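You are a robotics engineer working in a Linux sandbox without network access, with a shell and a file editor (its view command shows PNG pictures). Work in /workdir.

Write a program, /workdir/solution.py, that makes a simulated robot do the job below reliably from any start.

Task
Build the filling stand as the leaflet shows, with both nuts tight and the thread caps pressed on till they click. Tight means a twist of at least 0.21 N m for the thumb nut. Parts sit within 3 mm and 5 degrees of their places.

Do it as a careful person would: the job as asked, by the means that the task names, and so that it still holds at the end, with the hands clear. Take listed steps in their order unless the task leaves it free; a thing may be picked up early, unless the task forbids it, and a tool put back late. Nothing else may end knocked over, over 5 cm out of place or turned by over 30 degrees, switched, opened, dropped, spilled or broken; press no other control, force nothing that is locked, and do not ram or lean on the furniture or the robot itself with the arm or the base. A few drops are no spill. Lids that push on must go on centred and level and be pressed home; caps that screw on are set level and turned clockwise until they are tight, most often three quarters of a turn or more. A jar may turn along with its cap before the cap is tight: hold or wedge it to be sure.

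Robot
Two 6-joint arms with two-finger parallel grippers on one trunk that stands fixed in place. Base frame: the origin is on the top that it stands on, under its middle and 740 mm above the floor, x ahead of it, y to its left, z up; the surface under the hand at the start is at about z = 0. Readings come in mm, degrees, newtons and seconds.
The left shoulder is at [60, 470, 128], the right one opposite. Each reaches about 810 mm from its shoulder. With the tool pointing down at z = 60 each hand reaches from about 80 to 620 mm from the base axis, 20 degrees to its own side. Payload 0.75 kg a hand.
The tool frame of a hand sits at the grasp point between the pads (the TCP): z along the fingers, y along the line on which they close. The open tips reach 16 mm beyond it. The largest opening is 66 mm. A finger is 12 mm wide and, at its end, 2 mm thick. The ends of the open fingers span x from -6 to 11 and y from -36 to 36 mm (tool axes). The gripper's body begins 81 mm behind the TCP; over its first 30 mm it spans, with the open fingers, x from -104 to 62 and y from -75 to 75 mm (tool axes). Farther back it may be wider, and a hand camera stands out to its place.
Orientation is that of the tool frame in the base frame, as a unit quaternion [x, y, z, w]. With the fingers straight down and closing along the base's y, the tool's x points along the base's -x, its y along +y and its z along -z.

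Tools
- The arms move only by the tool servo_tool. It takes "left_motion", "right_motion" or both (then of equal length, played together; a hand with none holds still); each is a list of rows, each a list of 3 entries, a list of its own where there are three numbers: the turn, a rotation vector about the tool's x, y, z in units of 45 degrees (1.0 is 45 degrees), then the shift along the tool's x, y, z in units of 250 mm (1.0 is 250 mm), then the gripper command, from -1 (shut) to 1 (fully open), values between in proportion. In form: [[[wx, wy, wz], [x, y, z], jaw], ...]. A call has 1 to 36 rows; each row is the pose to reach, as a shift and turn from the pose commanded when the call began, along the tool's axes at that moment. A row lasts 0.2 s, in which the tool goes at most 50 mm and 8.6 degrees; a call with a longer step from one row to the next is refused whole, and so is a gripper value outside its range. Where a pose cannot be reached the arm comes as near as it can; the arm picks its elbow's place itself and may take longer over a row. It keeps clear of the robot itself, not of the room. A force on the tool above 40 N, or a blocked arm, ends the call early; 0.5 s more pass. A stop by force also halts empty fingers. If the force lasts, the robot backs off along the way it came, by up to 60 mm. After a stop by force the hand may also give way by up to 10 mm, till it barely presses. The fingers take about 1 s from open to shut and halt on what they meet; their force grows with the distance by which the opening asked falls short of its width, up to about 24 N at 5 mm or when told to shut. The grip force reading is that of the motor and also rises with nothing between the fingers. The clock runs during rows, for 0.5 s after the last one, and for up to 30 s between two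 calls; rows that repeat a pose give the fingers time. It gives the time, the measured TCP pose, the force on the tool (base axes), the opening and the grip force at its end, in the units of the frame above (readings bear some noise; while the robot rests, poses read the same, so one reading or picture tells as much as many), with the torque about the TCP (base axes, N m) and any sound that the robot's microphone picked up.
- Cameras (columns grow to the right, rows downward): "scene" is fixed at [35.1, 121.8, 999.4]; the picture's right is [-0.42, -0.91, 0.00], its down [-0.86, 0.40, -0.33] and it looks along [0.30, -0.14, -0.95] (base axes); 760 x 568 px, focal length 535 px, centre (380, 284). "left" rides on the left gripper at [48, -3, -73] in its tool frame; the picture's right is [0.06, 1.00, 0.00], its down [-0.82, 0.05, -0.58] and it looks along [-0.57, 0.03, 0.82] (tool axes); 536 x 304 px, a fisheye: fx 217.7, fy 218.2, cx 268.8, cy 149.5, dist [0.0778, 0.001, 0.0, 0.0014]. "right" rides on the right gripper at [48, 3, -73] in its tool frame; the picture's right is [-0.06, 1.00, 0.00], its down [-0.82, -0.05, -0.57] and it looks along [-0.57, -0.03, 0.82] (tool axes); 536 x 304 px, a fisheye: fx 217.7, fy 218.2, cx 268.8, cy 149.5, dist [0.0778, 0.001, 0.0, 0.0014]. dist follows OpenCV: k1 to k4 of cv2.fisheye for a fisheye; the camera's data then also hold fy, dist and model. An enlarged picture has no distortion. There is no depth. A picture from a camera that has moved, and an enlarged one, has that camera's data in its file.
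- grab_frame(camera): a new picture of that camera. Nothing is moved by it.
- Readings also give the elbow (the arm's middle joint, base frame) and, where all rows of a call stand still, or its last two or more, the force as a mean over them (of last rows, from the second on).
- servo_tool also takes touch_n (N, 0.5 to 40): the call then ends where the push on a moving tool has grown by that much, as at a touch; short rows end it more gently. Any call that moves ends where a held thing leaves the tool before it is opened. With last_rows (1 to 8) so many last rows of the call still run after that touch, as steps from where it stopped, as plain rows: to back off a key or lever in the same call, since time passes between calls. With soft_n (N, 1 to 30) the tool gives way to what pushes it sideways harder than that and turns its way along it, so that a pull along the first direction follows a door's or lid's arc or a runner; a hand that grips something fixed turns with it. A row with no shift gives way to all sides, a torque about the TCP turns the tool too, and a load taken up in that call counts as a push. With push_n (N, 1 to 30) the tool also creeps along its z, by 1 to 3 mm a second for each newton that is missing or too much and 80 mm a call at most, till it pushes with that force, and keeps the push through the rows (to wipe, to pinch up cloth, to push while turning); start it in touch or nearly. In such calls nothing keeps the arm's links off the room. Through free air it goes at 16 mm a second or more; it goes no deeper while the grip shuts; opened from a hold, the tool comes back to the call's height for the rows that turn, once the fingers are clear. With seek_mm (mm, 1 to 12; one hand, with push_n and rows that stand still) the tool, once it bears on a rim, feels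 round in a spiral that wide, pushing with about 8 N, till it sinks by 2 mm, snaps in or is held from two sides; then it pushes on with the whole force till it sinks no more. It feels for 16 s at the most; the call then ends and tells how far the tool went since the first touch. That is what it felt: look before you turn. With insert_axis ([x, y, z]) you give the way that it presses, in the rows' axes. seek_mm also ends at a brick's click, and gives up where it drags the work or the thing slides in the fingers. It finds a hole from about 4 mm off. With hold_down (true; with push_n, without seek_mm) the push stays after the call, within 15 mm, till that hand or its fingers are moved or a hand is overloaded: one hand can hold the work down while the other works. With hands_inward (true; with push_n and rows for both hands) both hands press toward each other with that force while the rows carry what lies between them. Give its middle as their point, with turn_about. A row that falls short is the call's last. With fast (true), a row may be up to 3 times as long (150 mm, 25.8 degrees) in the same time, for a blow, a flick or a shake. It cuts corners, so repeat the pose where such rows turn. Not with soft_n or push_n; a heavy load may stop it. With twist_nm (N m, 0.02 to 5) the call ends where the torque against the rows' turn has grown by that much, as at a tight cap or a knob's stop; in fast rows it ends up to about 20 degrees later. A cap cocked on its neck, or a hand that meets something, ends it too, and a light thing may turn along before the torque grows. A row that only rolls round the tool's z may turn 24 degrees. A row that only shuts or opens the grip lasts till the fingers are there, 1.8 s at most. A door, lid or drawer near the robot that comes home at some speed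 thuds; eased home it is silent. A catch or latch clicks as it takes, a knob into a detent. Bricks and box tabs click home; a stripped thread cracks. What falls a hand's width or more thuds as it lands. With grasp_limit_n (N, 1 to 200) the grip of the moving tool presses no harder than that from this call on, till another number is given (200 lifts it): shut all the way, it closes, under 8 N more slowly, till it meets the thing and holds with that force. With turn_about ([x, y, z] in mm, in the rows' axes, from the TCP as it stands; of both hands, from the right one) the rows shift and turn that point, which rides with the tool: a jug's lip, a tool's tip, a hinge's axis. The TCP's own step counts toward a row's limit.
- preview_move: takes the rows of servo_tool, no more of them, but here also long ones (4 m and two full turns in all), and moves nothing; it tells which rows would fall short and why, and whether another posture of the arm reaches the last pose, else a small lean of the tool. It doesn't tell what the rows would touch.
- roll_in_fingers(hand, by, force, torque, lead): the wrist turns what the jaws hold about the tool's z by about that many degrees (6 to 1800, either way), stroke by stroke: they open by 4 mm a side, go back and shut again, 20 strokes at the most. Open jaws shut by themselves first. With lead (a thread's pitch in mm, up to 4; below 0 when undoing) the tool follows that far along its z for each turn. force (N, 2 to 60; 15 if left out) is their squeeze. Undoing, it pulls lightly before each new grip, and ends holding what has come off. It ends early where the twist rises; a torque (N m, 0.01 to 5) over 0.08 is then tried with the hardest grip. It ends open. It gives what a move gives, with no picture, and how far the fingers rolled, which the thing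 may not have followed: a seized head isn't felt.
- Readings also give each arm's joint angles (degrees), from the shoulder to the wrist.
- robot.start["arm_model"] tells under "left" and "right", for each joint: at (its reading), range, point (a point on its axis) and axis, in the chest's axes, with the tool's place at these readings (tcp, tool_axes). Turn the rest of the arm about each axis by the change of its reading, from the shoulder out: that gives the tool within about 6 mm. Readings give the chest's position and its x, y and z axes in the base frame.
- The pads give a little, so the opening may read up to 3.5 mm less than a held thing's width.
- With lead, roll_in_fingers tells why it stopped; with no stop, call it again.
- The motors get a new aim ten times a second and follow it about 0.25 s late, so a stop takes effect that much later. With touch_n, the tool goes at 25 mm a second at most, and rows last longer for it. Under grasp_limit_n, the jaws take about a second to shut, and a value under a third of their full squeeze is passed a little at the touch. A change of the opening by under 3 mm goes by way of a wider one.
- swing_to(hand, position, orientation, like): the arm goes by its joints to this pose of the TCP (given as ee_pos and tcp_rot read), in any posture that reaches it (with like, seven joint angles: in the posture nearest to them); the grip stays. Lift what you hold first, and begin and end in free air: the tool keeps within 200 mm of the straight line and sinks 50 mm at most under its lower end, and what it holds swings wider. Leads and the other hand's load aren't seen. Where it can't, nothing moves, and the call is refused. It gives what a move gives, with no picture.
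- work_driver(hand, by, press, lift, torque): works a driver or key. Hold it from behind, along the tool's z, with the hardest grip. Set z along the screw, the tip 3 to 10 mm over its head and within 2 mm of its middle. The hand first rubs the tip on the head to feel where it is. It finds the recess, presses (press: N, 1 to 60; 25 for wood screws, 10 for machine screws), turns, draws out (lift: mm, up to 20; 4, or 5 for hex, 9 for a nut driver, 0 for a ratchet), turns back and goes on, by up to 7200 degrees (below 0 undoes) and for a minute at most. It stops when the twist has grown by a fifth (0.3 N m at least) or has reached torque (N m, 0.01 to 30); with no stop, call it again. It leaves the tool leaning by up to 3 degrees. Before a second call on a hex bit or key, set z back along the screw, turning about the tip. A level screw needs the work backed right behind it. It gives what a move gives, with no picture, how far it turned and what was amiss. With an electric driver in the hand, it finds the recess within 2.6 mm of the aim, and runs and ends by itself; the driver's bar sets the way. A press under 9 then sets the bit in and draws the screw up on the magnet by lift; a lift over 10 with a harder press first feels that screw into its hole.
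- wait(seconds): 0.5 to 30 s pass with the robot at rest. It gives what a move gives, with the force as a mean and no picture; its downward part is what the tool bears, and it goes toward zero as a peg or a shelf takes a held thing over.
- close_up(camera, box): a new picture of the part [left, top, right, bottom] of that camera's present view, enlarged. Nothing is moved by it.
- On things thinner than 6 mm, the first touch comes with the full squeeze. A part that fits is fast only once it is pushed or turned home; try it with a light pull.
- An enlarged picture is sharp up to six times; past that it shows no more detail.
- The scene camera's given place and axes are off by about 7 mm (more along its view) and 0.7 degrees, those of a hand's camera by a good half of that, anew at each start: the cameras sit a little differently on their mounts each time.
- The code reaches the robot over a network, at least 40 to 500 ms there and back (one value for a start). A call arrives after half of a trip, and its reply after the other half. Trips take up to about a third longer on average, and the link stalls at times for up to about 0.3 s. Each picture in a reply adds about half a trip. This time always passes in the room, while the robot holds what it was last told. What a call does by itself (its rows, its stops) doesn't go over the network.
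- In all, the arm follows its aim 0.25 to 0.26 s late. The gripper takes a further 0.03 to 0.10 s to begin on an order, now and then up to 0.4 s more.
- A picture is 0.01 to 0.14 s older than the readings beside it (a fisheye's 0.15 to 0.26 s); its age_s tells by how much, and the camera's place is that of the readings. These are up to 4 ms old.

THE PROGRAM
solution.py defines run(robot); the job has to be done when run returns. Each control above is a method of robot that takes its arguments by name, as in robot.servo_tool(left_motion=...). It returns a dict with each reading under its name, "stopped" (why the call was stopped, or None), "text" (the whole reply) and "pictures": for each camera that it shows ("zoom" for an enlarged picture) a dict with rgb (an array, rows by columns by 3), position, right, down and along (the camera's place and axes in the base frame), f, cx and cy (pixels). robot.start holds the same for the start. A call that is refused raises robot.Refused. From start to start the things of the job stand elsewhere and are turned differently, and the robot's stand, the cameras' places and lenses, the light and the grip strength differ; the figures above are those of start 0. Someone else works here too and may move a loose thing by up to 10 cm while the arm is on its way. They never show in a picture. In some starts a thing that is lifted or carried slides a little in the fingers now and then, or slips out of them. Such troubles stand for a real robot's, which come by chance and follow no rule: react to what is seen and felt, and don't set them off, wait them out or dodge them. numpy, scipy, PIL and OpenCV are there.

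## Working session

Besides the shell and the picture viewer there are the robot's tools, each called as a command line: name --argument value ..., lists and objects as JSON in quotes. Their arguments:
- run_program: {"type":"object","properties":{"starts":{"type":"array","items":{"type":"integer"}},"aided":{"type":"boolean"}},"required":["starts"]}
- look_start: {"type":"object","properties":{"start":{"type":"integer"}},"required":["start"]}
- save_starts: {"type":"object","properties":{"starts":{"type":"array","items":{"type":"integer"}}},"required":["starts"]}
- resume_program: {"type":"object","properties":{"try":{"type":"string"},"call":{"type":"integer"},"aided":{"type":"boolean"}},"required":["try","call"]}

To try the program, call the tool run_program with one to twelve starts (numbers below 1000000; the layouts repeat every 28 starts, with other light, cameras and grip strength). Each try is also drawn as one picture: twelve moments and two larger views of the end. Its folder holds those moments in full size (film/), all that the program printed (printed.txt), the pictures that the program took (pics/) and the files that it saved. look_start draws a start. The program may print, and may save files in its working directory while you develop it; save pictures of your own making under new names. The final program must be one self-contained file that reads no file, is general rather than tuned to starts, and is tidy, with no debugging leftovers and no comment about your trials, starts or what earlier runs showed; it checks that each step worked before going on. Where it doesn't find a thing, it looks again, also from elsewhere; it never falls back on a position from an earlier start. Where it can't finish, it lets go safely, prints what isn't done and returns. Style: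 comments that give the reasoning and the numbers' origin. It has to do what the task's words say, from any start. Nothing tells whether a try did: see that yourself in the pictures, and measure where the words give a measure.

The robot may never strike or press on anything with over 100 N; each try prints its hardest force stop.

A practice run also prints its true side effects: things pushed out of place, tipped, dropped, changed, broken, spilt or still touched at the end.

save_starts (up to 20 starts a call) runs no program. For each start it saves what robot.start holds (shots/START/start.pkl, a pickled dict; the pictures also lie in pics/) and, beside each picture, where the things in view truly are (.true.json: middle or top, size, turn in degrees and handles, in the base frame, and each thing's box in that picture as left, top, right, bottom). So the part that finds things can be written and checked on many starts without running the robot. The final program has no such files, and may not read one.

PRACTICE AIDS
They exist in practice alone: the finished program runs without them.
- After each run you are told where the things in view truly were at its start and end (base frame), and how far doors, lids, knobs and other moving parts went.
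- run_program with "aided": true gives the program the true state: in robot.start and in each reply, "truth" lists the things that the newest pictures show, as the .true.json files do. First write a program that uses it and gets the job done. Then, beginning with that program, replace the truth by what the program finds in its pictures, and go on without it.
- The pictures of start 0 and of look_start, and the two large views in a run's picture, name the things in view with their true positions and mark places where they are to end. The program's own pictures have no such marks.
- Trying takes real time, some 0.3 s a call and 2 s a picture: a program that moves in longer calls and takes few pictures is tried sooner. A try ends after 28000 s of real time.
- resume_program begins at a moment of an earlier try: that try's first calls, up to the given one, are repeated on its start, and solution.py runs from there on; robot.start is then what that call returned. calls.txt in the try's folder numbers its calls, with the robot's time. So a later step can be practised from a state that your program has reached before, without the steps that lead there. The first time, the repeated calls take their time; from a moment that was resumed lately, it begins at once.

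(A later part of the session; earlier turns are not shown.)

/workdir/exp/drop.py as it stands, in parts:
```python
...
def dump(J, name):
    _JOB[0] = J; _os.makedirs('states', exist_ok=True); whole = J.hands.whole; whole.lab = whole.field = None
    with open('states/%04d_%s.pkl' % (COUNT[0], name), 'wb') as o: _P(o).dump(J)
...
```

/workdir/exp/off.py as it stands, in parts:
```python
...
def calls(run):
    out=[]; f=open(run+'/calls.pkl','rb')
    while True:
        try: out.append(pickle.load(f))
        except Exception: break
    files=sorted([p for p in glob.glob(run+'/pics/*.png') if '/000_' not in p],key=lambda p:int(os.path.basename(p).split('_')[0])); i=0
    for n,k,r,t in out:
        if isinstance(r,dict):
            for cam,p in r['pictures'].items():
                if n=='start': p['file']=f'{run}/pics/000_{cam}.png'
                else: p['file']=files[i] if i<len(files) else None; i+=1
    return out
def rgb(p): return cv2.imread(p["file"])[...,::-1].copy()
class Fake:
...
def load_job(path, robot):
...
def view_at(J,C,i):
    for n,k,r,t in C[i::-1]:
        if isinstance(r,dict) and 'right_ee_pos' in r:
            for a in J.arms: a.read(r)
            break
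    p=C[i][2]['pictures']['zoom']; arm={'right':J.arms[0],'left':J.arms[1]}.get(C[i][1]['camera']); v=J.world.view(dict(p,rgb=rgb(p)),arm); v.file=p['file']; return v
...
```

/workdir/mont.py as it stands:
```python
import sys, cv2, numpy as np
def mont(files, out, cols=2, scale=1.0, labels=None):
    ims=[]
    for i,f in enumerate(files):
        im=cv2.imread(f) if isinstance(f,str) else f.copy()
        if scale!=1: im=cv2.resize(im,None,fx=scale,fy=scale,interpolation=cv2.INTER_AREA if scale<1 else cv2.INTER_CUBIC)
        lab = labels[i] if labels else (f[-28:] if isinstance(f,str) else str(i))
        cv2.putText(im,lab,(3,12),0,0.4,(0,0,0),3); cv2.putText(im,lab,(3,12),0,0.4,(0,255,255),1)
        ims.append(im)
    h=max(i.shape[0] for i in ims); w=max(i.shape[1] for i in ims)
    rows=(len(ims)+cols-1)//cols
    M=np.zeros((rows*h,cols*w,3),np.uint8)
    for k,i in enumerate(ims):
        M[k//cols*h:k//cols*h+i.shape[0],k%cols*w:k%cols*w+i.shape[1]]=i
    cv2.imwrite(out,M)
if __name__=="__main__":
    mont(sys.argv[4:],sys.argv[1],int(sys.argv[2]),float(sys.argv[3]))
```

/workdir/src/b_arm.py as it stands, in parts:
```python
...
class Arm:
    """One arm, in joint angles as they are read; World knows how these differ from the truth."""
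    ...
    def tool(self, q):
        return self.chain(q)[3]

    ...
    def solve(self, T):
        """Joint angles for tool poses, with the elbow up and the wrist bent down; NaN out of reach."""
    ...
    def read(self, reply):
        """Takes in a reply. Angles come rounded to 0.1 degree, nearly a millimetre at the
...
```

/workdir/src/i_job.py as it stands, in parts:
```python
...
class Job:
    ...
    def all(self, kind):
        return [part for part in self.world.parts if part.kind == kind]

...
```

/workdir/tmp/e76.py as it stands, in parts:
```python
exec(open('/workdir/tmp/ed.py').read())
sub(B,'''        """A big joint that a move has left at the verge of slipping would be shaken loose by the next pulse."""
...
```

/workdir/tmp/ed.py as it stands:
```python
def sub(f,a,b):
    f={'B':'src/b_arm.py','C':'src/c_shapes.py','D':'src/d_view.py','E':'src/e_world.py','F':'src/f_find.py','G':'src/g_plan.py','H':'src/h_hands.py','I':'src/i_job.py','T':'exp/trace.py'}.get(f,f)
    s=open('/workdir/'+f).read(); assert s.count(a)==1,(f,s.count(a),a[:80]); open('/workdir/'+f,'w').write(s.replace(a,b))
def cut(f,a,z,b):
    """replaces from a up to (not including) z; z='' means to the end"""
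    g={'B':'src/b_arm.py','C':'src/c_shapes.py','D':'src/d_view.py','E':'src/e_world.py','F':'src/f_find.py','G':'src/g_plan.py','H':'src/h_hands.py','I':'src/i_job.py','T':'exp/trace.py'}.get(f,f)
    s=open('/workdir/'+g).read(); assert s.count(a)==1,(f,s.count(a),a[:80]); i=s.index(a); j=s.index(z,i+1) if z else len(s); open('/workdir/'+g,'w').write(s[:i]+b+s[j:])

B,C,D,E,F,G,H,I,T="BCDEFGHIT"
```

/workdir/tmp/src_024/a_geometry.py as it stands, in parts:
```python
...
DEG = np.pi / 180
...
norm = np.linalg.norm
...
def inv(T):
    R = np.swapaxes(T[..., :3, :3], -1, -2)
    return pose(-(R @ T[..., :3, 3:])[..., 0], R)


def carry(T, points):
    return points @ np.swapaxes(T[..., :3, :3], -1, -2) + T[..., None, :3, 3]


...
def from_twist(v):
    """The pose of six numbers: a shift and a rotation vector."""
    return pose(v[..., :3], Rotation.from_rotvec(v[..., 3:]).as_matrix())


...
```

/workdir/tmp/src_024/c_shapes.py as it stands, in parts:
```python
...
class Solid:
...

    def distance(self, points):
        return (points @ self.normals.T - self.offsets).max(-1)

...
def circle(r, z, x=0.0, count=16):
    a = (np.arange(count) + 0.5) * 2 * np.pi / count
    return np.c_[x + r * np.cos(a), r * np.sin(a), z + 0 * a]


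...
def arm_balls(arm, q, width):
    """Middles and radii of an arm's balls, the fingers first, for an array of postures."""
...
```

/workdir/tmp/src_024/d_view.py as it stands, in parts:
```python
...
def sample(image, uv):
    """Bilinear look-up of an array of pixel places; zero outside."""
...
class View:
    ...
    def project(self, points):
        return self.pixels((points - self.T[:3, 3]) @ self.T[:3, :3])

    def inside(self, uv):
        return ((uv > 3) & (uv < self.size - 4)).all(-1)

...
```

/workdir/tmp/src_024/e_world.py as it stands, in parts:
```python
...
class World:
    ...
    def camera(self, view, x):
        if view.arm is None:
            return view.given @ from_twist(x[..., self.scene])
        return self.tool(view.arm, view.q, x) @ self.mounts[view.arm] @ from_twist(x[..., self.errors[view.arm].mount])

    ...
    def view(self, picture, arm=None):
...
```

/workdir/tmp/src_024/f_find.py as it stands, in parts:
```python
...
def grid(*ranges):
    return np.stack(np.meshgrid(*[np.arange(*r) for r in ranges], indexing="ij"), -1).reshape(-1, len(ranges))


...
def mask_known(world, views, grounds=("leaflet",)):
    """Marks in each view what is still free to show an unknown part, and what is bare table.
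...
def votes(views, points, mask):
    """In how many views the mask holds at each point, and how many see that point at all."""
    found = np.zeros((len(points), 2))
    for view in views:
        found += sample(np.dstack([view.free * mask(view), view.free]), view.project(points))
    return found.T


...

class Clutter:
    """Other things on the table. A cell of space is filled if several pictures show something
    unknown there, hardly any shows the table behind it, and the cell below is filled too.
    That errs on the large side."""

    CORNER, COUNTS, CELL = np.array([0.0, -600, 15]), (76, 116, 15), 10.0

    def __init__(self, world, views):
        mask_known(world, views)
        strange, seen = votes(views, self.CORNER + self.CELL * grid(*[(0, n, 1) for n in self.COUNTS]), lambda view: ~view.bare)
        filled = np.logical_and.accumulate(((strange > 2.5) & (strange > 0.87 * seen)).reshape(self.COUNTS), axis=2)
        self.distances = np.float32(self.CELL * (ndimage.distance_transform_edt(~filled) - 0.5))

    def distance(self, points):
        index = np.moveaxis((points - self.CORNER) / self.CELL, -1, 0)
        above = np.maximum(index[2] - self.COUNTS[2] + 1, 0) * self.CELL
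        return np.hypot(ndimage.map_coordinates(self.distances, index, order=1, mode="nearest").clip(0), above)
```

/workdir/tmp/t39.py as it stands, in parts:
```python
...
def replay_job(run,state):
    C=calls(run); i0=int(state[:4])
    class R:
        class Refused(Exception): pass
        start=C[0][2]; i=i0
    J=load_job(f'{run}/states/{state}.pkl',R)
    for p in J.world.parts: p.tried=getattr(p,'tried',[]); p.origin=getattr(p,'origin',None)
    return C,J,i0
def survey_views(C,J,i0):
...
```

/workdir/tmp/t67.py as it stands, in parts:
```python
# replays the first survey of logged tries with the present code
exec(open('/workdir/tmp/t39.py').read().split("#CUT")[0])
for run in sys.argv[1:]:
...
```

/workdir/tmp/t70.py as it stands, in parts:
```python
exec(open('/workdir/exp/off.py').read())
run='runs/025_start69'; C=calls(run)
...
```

```bash
cd /workdir; export OMP_NUM_THREADS=1; cat > tmp/t71.py <<'EOF'
exec(open('/workdir/exp/off.py').read())
best={}
for d in sorted(glob.glob('runs/0[12]*_start*')):
    if os.path.isdir(d+'/states') and len(os.listdir(d+'/states'))>3 and int(d[5:8])>=15: best[int(d.split('start')[1])%28]=d
tiles=[]
for l in range(28):
    ds=[d for d in sorted(glob.glob('runs/0[12]*_start*')) if int(d.split('start')[1])%28==l and int(d[5:8])>=15]
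    d=best.get(l) or ds[-1]
    fs=sorted(glob.glob(d+'/pics/*_scene.png'))
    s=cv2.imread(fs[min(1,len(fs)-1)])[:,:380] if fs else np.zeros((9,9,3),np.uint8)
    s=cv2.resize(s,(152,228),interpolation=cv2.INTER_AREA); m=np.zeros((228,120,3),np.uint8)
    if l in best:
        try:
            st=sorted(os.listdir(d+'/states'))[2]; J=load_job(f'{d}/states/{st}',None)
            H=(J.world.clutter.distances<0).sum(2)[:,76:]
            m=cv2.applyColorMap(cv2.resize(np.uint8(H*17)[::-1,::-1],None,fx=3,fy=3,interpolation=cv2.INTER_NEAREST),cv2.COLORMAP_JET)
        except Exception as e: print(l,repr(e))
    t=np.hstack([s,m]); cv2.putText(t,str(l),(5,20),0,.7,(0,0,255),2); tiles.append(t)
cv2.imwrite('tmp/v71.png',np.vstack([np.hstack(tiles[i:i+7]) for i in range(0,28,7)]))
EOF
rm -f tmp/v71.png; python3 tmp/t71.py
```

```text
(no output)
```

View /workdir/tmp/v71.png

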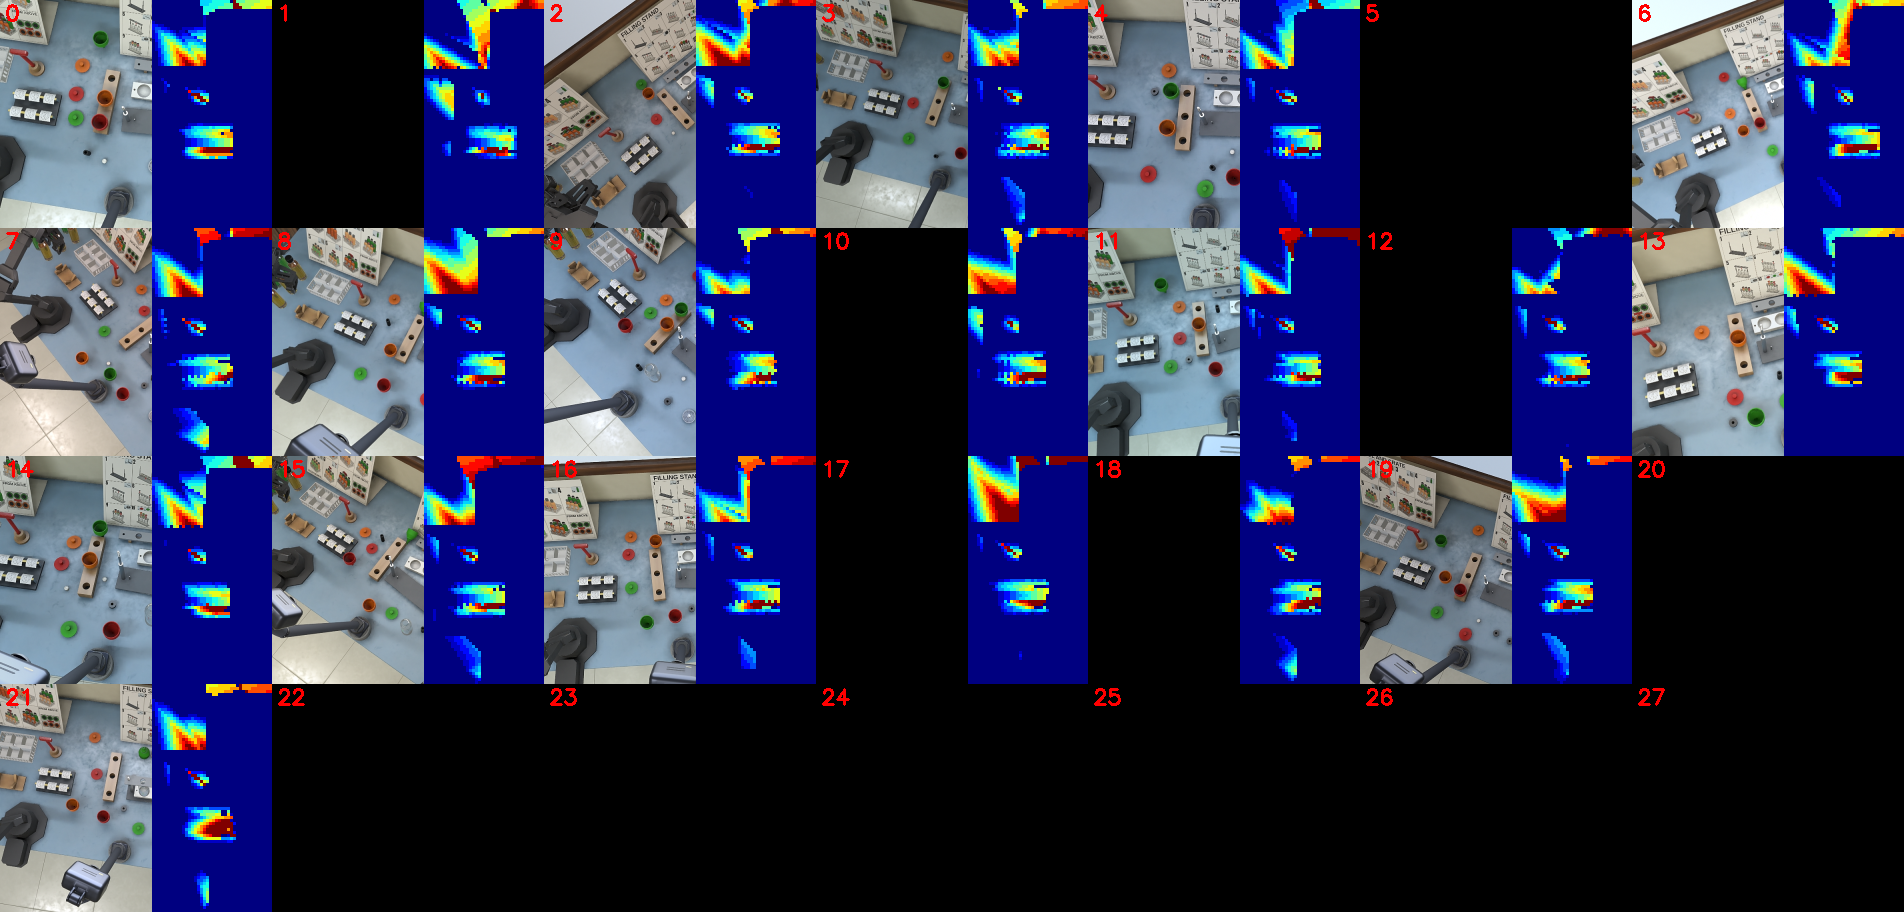

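```bash
cd /workdir; export OMP_NUM_THREADS=1; cp -r src tmp/src_025; cat > tmp/t72.py <<'EOF'
exec(open('/workdir/exp/off.py').read())
ROD=np.array([[430,395,z] for z in range(0,201,8)]+[[430,395+y,192] for y in range(-40,41,8)],float)
def gap(arm,q,w):
    P,r=arm_balls(arm,q,w); d=norm(P[:,:,None]-ROD,axis=-1).min(2)-r-8; return np.nanmin(d,1)
if __name__=='__main__' and len(sys.argv)==1:
  out=[]
  for run in sorted(glob.glob('runs/0[12]*_start*')):
    if int(run[5:8])<15 or not os.path.exists(run+'/calls.pkl') or not os.path.isdir(run+'/states'): continue
    C=calls(run); arm=Arm(Fake(C[0][2]),'left'); L=[]
    for i,(n,k,r,t) in enumerate(C):
        if not isinstance(r,dict) or 'left_ee_pos' not in r: continue
        if 'left_motion' in k:
            rows=k['left_motion']; tw=np.array([np.r_[np.array(x[1])*250,np.array(x[0])*45*DEG] for x in rows])
            T=arm.tool(arm.q)@from_twist(tw); q=arm.solve(T); q=q[np.isfinite(q).all(1)]
            if len(q) and len(rows)>3:
                g=gap(arm,q,arm.width); j=g.argmin()
                if g[j]<45: L.append('%d:%.0f(%d/%d z%.0f->%.0f)'%(i,g[j],j,len(q),T[0,2,3],T[-1,2,3])); out.append((run,i))
            arm.read(r)
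    print(run[5:],int(run.split('start')[1])%28,*L)
  pickle.dump(out,open('tmp/near.pkl','wb'))
EOF
time python3 tmp/t72.py
```

```text
015_start0 0 694:41(10/22 z328->131) 696:24(5/8 z96->74) 703:39(0/8 z91->132) 742:29(18/34 z324->125) 827:-13(10/18 z318->74) 863:10(17/18 z318->71) 865:-16(5/8 z56->28) 868:-9(0/8 z42->88) 869:27(0/23 z80->286)
015_start1 1 3:25(0/14 z217->325) 226:33(10/22 z321->73) 598:13(23/26 z329->140) 600:-18(5/8 z108->84) 602:1(0/8 z100->140) 603:30(0/29 z150->281)
015_start15 15 199:-8(8/18 z320->99)
015_start2 2 894:-12(10/18 z323->82) 910:30(31/34 z90->90) 912:3(5/8 z65->39) 914:17(0/8 z57->98)
015_start3 3 775:37(14/27 z326->133)
015_start4 4 301:2(8/19 z326->80) 691:18(15/27 z325->137) 693:37(5/8 z114->83) 883:16(10/21 z322->92) 885:12(5/8 z63->35) 888:29(0/8 z52->94)
015_start6 6
015_start8 8 153:-10(11/18 z320->104) 155:39(5/8 z90->57) 158:35(5/8 z68->116) 159:41(0/21 z113->290) 719:34(5/8 z71->49) 887:-9(12/20 z324->75) 892:20(5/8 z41->86) 893:36(0/24 z77->287)
017_start35 7 856:1(8/19 z323->80) 897:-1(16/29 z330->82) 899:-9(5/8 z60->33) 901:6(0/8 z48->91) 902:39(0/29 z104->296)
017_start37 9 780:35(5/8 z54->31) 796:10(35/36 z119->63) 799:-2(5/8 z55->24) 802:2(0/8 z36->85) 803:33(0/33 z103->288) 829:18(23/24 z314->70) 831:-14(5/8 z56->26) 836:-6(0/8 z38->84) 837:33(1/28 z104->286)
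017_start38 10 702:20(9/21 z326->128) 706:31(6/20 z188->329) 767:41(5/8 z106->84) 883:-10(9/18 z326->85)
017_start39 11 581:21(11/21 z323->132) 583:15(5/8 z109->82) 586:34(0/8 z100->142) 624:41(18/36 z328->138) 744:42(18/19 z336->81) 746:7(5/8 z61->33) 748:21(0/8 z50->95)
017_start40 12
017_start41 13 858:-7(13/22 z328->79)
017_start42 14 740:-6(15/27 z326->81) 742:-11(5/8 z57->31) 744:7(0/8 z45->89)
017_start44 16 572:40(8/22 z330->138) 757:0(9/19 z329->81) 792:32(20/21 z346->80) 794:-12(5/8 z54->26) 796:6(0/8 z44->87)
017_start45 17 612:30(15/29 z324->137) 735:-12(9/18 z322->80) 752:20(18/22 z110->82) 754:-15(5/8 z61->31) 757:1(0/8 z45->90) 758:37(0/22 z88->286)
017_start46 18 850:-13(16/26 z320->73) 852:-3(5/8 z58->27) 855:4(0/8 z40->87) 856:35(0/26 z86->289)
018_start0 0
018_start1 1 3:25(0/14 z217->325)
018_start2 2 62:37(5/8 z55->31) 87:29(9/19 z320->68)
018_start3 3
018_start4 4 52:43(8/21 z331->89) 80:-9(9/19 z327->79) 204:28(10/21 z327->134)
018_start6 6
018_start7 7 61:30(5/8 z61->31) 64:40(5/8 z47->91) 65:42(0/10 z106->218)
018_start8 8 52:1(8/18 z325->82) 54:25(5/8 z55->30) 56:44(0/8 z46->89) 201:42(15/18 z197->90) 206:41(4/8 z64->111) 207:42(0/9 z127->232)
021_start28 0 339:39(11/22 z325->128) 341:26(5/8 z103->76) 343:42(0/8 z91->132) 433:31(18/36 z323->130)
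021_start30 2 360:32(9/20 z326->140)
021_start31 3
021_start34 6
021_start36 8 230:4(11/19 z321->105) 232:39(5/8 z90->57) 234:35(4/8 z68->114) 235:44(0/21 z117->293)
021_start43 15 218:-6(8/18 z321->100) 336:43(7/23 z324->99)
021_start47 19
021_start49 21 251:35(8/23 z327->104)
022_start31 3
022_start36 8 217:-1(12/19 z321->103) 219:38(5/8 z88->56) 221:38(7/8 z69->116) 429:30(8/22 z324->95)
022_start47 19
022_start49 21 375:22(5/8 z94->70) 379:36(0/8 z88->129)
023_start49 21
025_start103 19 671:-9(19/27 z326->126) 822:35(19/22 z329->93) 824:-2(5/8 z61->34) 830:15(0/8 z48->88)
025_start63 7 781:-0(8/19 z327->82) 818:3(16/25 z330->82)
025_start65 9 612:17(15/28 z324->118) 614:45(5/8 z94->70) 755:36(5/8 z59->34) 772:13(35/36 z116->70) 775:-1(5/8 z53->23) 778:3(0/8 z35->83) 779:36(0/33 z102->289) 802:19(23/24 z316->70) 804:-13(5/8 z52->24) 807:-4(0/8 z39->85) 808:32(0/30 z83->290)
025_start67 11 738:24(12/20 z324->130) 795:36(18/36 z329->135) 899:3(9/18 z318->79) 949:40(17/18 z318->75) 951:5(5/8 z60->33) 956:18(0/8 z52->96)
025_start69 13 662:31(13/26 z326->138) 835:-15(13/21 z321->78) 837:-2(0/8 z176->222) 838:-2(28/31 z206->79) 840:-19(5/8 z68->37) 843:-6(0/8 z50->96) 844:19(0/25 z89->287)
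025_start70 14 909:-9(14/27 z327->79) 911:-12(5/8 z57->31) 914:9(0/8 z47->91) 915:38(0/25 z84->286)
025_start72 16 592:32(8/22 z323->135) 728:3(9/19 z325->80) 766:22(23/26 z321->72) 768:-9(5/8 z51->26) 770:11(0/8 z44->87)
025_start86 2 647:44(9/18 z316->68) 854:-7(9/18 z321->77) 870:28(30/33 z110->87) 872:2(5/8 z61->37) 874:16(0/8 z52->92)
025_start88 4 414:-1(9/19 z328->78) 775:18(15/27 z329->137) 777:36(5/8 z113->83) 917:16(10/21 z325->92) 919:13(5/8 z65->37) 921:29(0/8 z52->94)
real	0m12.393s
user	0m11.715s
sys	0m0.619s
```

```bash
cd /workdir; export OMP_NUM_THREADS=1; cat > tmp/t73.py <<'EOF'
exec(open('/workdir/exp/off.py').read())
G=grid((380,481,3),(330,471,3),(0,250,3)); N=np.zeros(len(G)); S=np.zeros(len(G)); tiles=[]
for run in sorted(glob.glob('runs/025_start*')):
    if not os.path.exists(run+'/calls.pkl'): continue
    C=calls(run); J=load_job(run+'/states/'+sorted(os.listdir(run+'/states'))[2],Fake(C[0][2]))
    for i,(n,k,r,t) in enumerate(C[:45]):
        if n=='grab_frame' or (n=='close_up' and k['camera']=='left'):
            if n=='grab_frame': p=r['pictures']['scene']; v=J.world.view(dict(p,rgb=rgb(p))); v.file=p['file']
            else: v=view_at(J,C,i)
            v.T=J.world.camera(v,J.world.x); uv=v.project(G); ins=v.inside(uv)
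            if ins.mean()<.3: continue
            red=np.float32(cv2.dilate(np.uint8((v.lab[...,1]>22)&(v.lab[...,1]>v.lab[...,2]*1.1)),np.ones((3,3))))
            if n=='grab_frame': N+=sample(red,uv)*ins; S+=ins
            im=cv2.imread(v.file)
            for u in v.project(np.array([[430,395,z] for z in (0,50,100,150,200.)])): cv2.circle(im,tuple(int(x) for x in u),1,(255,0,0),-1)
            c=v.project(np.array([[430,395,100.]]))[0]; h=70 if n=='grab_frame' else 200
            tiles.append(cv2.resize(cv2.getRectSubPix(im,(2*h,2*h),tuple(map(float,c))),(240,240)))
ok=(S>4)&(N>.8*S); P=G[ok]
for z in range(0,250,12):
    Q=P[(P[:,2]>=z)&(P[:,2]<z+12)]
    if len(Q): print(z,Q.min(0),Q.max(0))
tiles=(tiles+[tiles[0]*0]*16)[:16]
cv2.imwrite('tmp/v73.png',np.vstack([np.hstack(tiles[:8]),np.hstack(tiles[8:])]))
EOF
rm -f tmp/v73.png; python3 tmp/t73.py; sed -n 135,152p src/c_shapes.py
```

```text
36 [431 405  42] [431 405  45]
48 [428 402  48] [479 459  57]
60 [425 399  60] [479 462  69]
72 [422 396  72] [479 462  81]
84 [422 396  84] [476 459  93]
96 [425 396  96] [470 453 105]
108 [425 399 108] [464 450 117]
120 [425 393 120] [458 444 129]
132 [422 387 132] [449 441 141]
144 [422 384 144] [443 435 153]
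156 [416 378 156] [440 432 165]
168 [410 375 168] [434 426 177]
180 [407 372 180] [431 420 189]
192 [404 369 192] [419 414 201]
204 [404 369 204] [413 405 213]
216 [404 372 216] [404 372 216]
UPPER_ARM_SOLID = block((-35, 85), (-50, 50), (0, 330))
# The same as balls (x, y, z, radius), to measure how far the moving arm is from the solids.
FINGER_BALLS = np.array([(x, y, z, r) for z, y, r, xs in (
    (14, 1.5, 2, (-2, 3, 8)), (8, 3, 2.5, (-4, 3, 9)), (0, 5.5, 4, (-6, 2, 9)), (-11, 9, 6, (-9, 10)),
    (-26, 14, 10, (-11, 10)), (-45, 17, 12, (-18, 0, 15)), (-62, 17, 12, (-10, 10))) for x in xs], float)
BODY_BALLS = np.array([(x, y, -85, 17) for x in (-10, 10) for y in (-62, -38, -13, 13, 38, 62)]
                      + [(50, 0, -82, 13), (31, 0, -87, 12), (-86, 9, -113, 25), (-86, -9, -113, 25),
                         (-45, 0, -115, 25), (-10, 0, -120, 36), (0, 0, -160, 38), (0, 0, -200, 42)], float)


def arm_solids(arm, q, width):
    """Poses and solids of an arm, the fingers first."""
    elbow, _, fore, T = arm.chain(q)
    return ([(T @ pose(side * width / 2 * Y), solid) for side, solid in FINGERS.items()]
            + [(T, solid) for solid in HAND_SOLIDS]
            + [(pose(elbow, fore), FOREARM_SOLID), (pose(arm.shoulder, turn(2, q[0]) @ turn(1, q[1])), UPPER_ARM_SOLID)])
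```

View /workdir/tmp/v73.png

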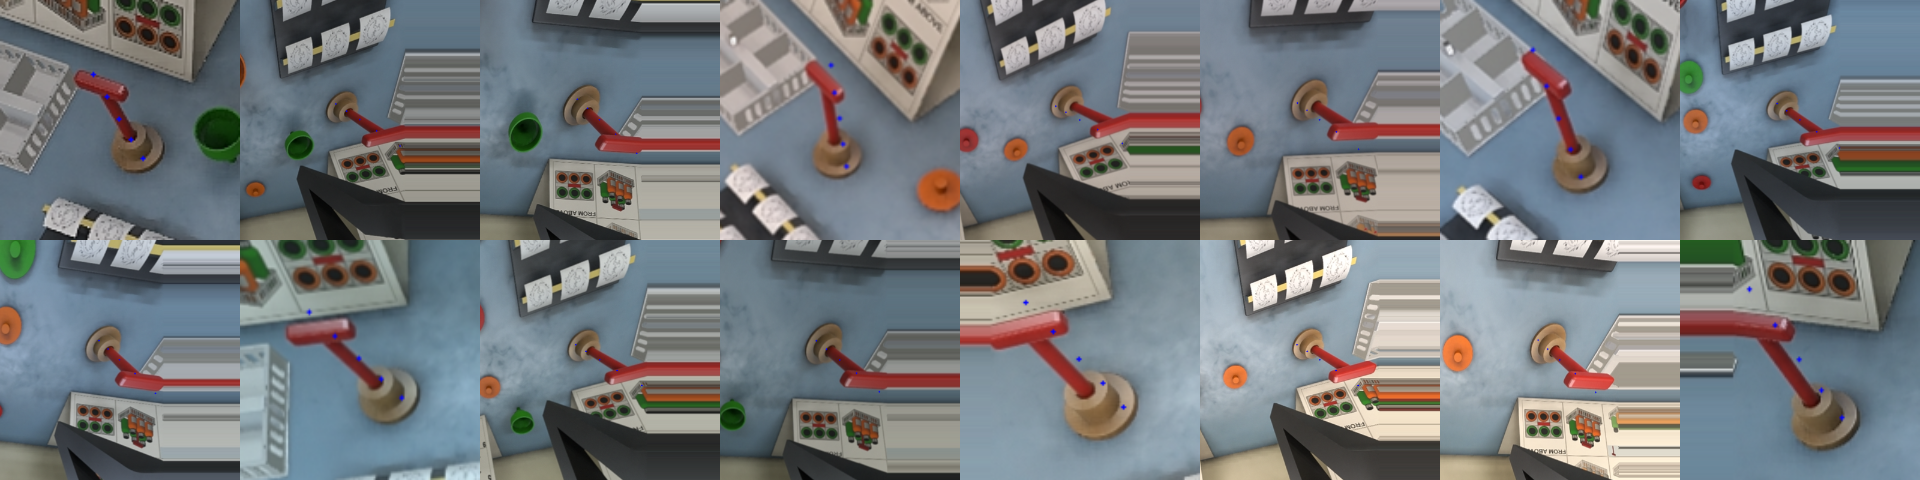

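```bash
cd /workdir; export OMP_NUM_THREADS=1; sed -i 's/^ROD=.*/ROD=np.array([[430,404,z] for z in range(0,161,8)]+[[430,404+y,163] for y in range(-24,25,8)],float)/; s/g\[j\]<45/g[j]<32/' tmp/t72.py; python3 tmp/t72.py | grep ':'
```

```text
015_start0 0 827:3(10/18 z318->74) 865:15(5/8 z56->28) 868:27(0/8 z42->88)
015_start1 1 600:14(5/8 z108->84)
015_start15 15 199:14(9/18 z320->99)
015_start2 2 894:8(9/18 z323->82)
015_start4 4 301:19(9/19 z326->80)
015_start8 8 153:7(11/18 z320->104) 887:12(13/20 z324->75)
017_start35 7 856:18(9/19 z323->80) 897:16(18/29 z330->82) 899:22(5/8 z60->33)
017_start37 9 799:27(5/8 z55->24) 831:16(5/8 z56->26) 836:28(0/8 z38->84)
017_start38 10 883:-3(9/18 z326->85)
017_start41 13 858:20(13/22 z328->79)
017_start42 14 740:15(15/27 z326->81) 742:27(5/8 z57->31)
017_start44 16 757:19(10/19 z329->81) 794:15(5/8 z54->26)
017_start45 17 735:-6(9/18 z322->80) 754:10(5/8 z61->31) 757:30(0/8 z45->90)
017_start46 18 850:17(15/26 z320->73) 852:28(5/8 z58->27)
018_start4 4 80:17(9/19 z327->79)
018_start8 8 52:23(9/18 z325->82)
021_start36 8 230:30(10/19 z321->105)
021_start43 15 218:10(9/18 z321->100)
022_start36 8 217:25(10/19 z321->103)
025_start103 19 671:16(19/27 z326->126)
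025_start63 7 781:16(9/19 z327->82) 818:23(15/25 z330->82)
025_start65 9 775:29(5/8 z53->23) 804:16(5/8 z52->24) 807:31(0/8 z39->85)
025_start67 11 899:24(9/18 z318->79)
025_start69 13 835:-10(13/21 z321->78) 838:28(28/31 z206->79) 840:6(5/8 z68->37) 843:22(0/8 z50->96)
025_start70 14 909:14(15/27 z327->79) 911:26(5/8 z57->31)
025_start72 16 728:16(10/19 z325->80) 768:24(5/8 z51->26)
025_start86 2 854:21(8/18 z321->77)
025_start88 4 414:16(9/19 z328->78)
```

```bash
cd /workdir; export OMP_NUM_THREADS=1; cat > tmp/t74.py <<'EOF'
import sys; sys.argv.append('x'); exec(open('/workdir/tmp/t72.py').read())
for run,i in [('015_start0',865),('015_start1',600),('017_start37',831),('017_start44',794),('017_start45',754),('025_start65',804),('025_start69',840),('025_start70',911),('025_start72',768)]:
    C=calls('runs/'+run); arm=Arm(Fake(C[0][2]),'left'); arm.read(C[i][2])
    P,r=arm_balls(arm,arm.q[None],arm.width); d=norm(P[0][:,None]-ROD,axis=-1).min(1)-r-8; j=d.argmin(); T=arm.tool(arm.q)
    print(run,i,'tcp',T[:3,3].round(),'z',T[:3,2],'q',(arm.q/DEG).round(),'ball',j-len(r),P[0][j].round(),r[j],carry(inv(T),P[0][j][None])[0].round(),d[j].round())
    print('    ',[l.strip()[:100] for l in open('runs/'+run+'/trace.txt') if 'PICK' in l and int(l[:4])<i][-1])
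EOF
python3 tmp/t74.py; cat tmp/t39.py | sed -n '1,/#CUT/p'
```

```text
015_start0 865 tcp [473. 234.  27.] z [ 0.14 -0.46 -0.88] q [-21.  23. 104. -36.  41.  79.] ball -7 [445. 325. 203.] 42.0 [   0.    0. -200.] 20.0
     862 PICK lid [484. 229.  -1.] left cost 2.5 lean 30 to [300. -43. 233.]
015_start1 600 tcp [558. 131.  82.] z [-0.21 -0.86 -0.47] q [-17.  53.  53. -64.  79. 105.] ball -3 [417. 359. 231.] 42.0 [ -51. -188. -236.] 22.0
     596 PICK funnel [544. 125.  -0.] left cost 9.3 lean 60 to [ 320. -166.  161.]
017_start37 831 tcp [427. 219.  26.] z [-0.32 -0.51 -0.8 ] q [-19.  32.  92. -39.  71. 124.] ball -6 [456. 333. 210.] 42.0 [ -24.  -35. -215.] 21.0
     828 PICK lid [446. 207.  -0.] left cost 4.3 lean 40 to [334. -70. 232.]
017_start44 794 tcp [534. 227.  26.] z [ 0.01 -0.61 -0.79] q [-14.  37.  83. -44.  58. 102.] ball -5 [452. 369. 233.] 42.0 [ -17.  -80. -251.] 24.0
     791 PICK lid [537. 233.  -1.] left cost 4.2 lean 40 to [313. -57. 232.]
017_start45 754 tcp [511. 260.  33.] z [ 0.11 -0.5  -0.86] q [-14.  27.  96. -38.  49.  81.] ball -6 [452. 370. 229.] 42.0 [   5.  -33. -229.] 20.0
     751 PICK lid [511. 265.  -1.] left cost 2.5 lean 30 to [320. -40. 232.]
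025_start65 804 tcp [427. 219.  24.] z [-0.32 -0.51 -0.8 ] q [-19.  32.  92. -38.  71. 124.] ball -6 [456. 333. 209.] 42.0 [ -24.  -35. -215.] 21.0
     801 PICK lid [428. 212.  -1.] left cost 4.3 lean 40 to [317. -63. 232.]
025_start69 840 tcp [467. 241.  38.] z [ 0.02 -0.54 -0.84] q [-17.  24. 101. -41.  51.  97.] ball -7 [463. 348. 206.] 42.0 [   0.    0. -200.] 13.0
     837 PICK lid [459. 246.  -1.] left cost 2.5 lean 30 to [327. -27. 232.]
025_start70 911 tcp [443. 199.  31.] z [-0.36 -0.53 -0.77] q [-20.  36.  84. -40.  75. 117.] ball -5 [436. 334. 232.] 42.0 [ -42.  -83. -224.] 34.0
     907 PICK lid [431. 196.  -1.] left cost 4.2 lean 40 to [304. -87. 232.]
025_start72 768 tcp [535. 227.  26.] z [-0.14 -0.59 -0.8 ] q [-14.  42.  72. -40.  71. 108.] ball -5 [479. 365. 225.] 42.0 [ -27.  -86. -232.] 30.0
     765 PICK lid [538. 218.  -1.] left cost 4.2 lean 40 to [311. -70. 232.]
# replays a survey from a state: RUN STATE
exec(open('/workdir/exp/off.py').read())
def replay_job(run,state):
    C=calls(run); i0=int(state[:4])
    class R:
        class Refused(Exception): pass
        start=C[0][2]; i=i0
    J=load_job(f'{run}/states/{state}.pkl',R)
    for p in J.world.parts: p.tried=getattr(p,'tried',[]); p.origin=getattr(p,'origin',None)
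    return C,J,i0
def survey_views(C,J,i0):
    V=[]; i=i0+1; W=J.world
    while i<len(C):
        n,k,r,t=C[i]
        if isinstance(r,dict):
            if 'right_ee_pos' in r and not r['pictures']:
                for a in J.arms: a.read(r)
            for p in r['pictures'].values() if n in('close_up','grab_frame') else ():
                arm={'right':J.arms[0],'left':J.arms[1]}.get(k['camera'])
                if arm and k['box']!=[110,0,426,130]: return V,i
                if not arm and V and V[-1].arm: return V,i
                v=W.view(dict(p,rgb=rgb(p)),arm); v.file=p['file']; V.append(v)
        i+=1
    return V,i
#CUT
```

```bash
cd /workdir; export OMP_NUM_THREADS=1; sed -n 1,70p src/d_view.py | grep -n "self.f\|def project" ; cat > tmp/e77.py <<'EOF'
exec(open('/workdir/tmp/ed.py').read())
cut(F,'class Clutter:','    def distance(self, points):','''class Clutter:
    """Other things on the table. A cell of space is filled if several pictures show something
    unknown there, hardly any shows the table behind it, and the cell below is filled too.
    That errs on the large side, but for the top of a slender thing, so tall things are taken to be taller."""

    CORNER, COUNTS, CELL = np.array([0.0, -600, 15]), (76, 116, 18), 10.0

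    def __init__(self, world, views):
        mask_known(world, views)
        cells = self.CORNER + self.CELL * grid(*[(0, n, 1) for n in self.COUNTS])
        strange, seen = votes(views, cells, lambda view: ndimage.maximum_filter(~view.bare, 5))
        heights = np.logical_and.accumulate(((strange > 2.5) & (strange > 0.87 * seen)).reshape(self.COUNTS), axis=2).sum(2)
        free = np.arange(self.COUNTS[2]) >= np.maximum(heights, 3 * heights - 14)[..., None]
        self.distances = np.float32(self.CELL * (ndimage.distance_transform_edt(free) - 0.5))

''')
EOF
python3 tmp/e77.py; cat > tmp/t75.py <<'EOF'
exec(open('/workdir/tmp/t39.py').read().split("#CUT")[0])
tiles=[]; os.makedirs('tmp/clut',exist_ok=True)
for run in sorted(glob.glob('runs/02[1-5]_start*')):
    if not os.path.exists(run+'/calls.pkl') or len(glob.glob(run+'/pics/*.png'))<20: continue
    st=sorted(os.listdir(run+'/states')); C,J,i0=replay_job(run,st[1][:-4]); old=(J.world.clutter.distances<0).sum(2)
    V,i=survey_views(C,J,int(st[0][:4])); t=time.time(); c=Clutter(J.world,V[1:]); np.save('tmp/clut/'+run[5:],c.distances)
    H=(c.distances<0).sum(2); print(run,len(V),'%.1f'%(time.time()-t),old[41:46,98:103].max(),H[41:46,98:103].max())
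    f=lambda H:cv2.applyColorMap(cv2.resize(np.uint8(H*14)[::-1,::-1],None,fx=2.7,fy=2.7,interpolation=cv2.INTER_NEAREST),cv2.COLORMAP_JET)
    tiles.append(np.hstack([f(old),f(H)]))
tiles=tiles[-12:]; tiles+=[tiles[0]*0]*(-len(tiles)%3)
cv2.imwrite('tmp/v75.png',np.vstack([np.hstack(tiles[i:i+3]) for i in range(0,len(tiles),3)]))
EOF
rm -f tmp/v75.png; python3 tmp/t75.py
```

```text
29:        self.others, self.free, self.bare = [], None, None
31:        self.f, self.centre = picture["f"], np.array([picture["cx"], picture["cy"]]) - 0.5
41:            self.faint = max(0.8, 3 * np.sqrt(np.quantile(strength[::4, ::4], 0.3)))
42:            self.field = field / (strength + np.float32(self.faint ** 2))
46:        return points[..., :2] * (self.f / np.maximum(points[..., 2:], 1e-3)) + self.centre
48:    def project(self, points):
55:        return along_edges(sample(cv2.GaussianBlur(self.field, (0, 0), blur), uv), tangents[..., 0], tangents[..., 1])
69:        clear = along_edges(sample(self.field, uv + way[:, None] * normals), normals[:, 1], -normals[:, 0])
runs/021_start28 20 0.5 15 18
runs/021_start30 20 0.4 15 18
runs/021_start31 20 0.4 15 18
runs/021_start34 20 0.4 2 2
runs/021_start36 20 0.4 15 18
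runs/021_start43 20 0.4 15 18
runs/021_start47 20 0.5 15 18
runs/021_start49 20 0.5 15 18
runs/022_start31 20 0.5 15 18
runs/022_start36 20 0.4 15 18
runs/022_start47 20 0.4 15 18
runs/022_start49 20 0.4 15 18
runs/023_start49 19 0.4 15 18
runs/025_start103 20 0.4 15 18
runs/025_start63 20 0.5 15 18
runs/025_start65 20 0.4 15 18
runs/025_start67 20 0.5 15 18
runs/025_start69 20 0.5 15 18
runs/025_start70 20 0.4 15 18
runs/025_start72 20 0.4 15 18
runs/025_start86 20 0.5 15 18
runs/025_start88 20 0.5 15 18
```

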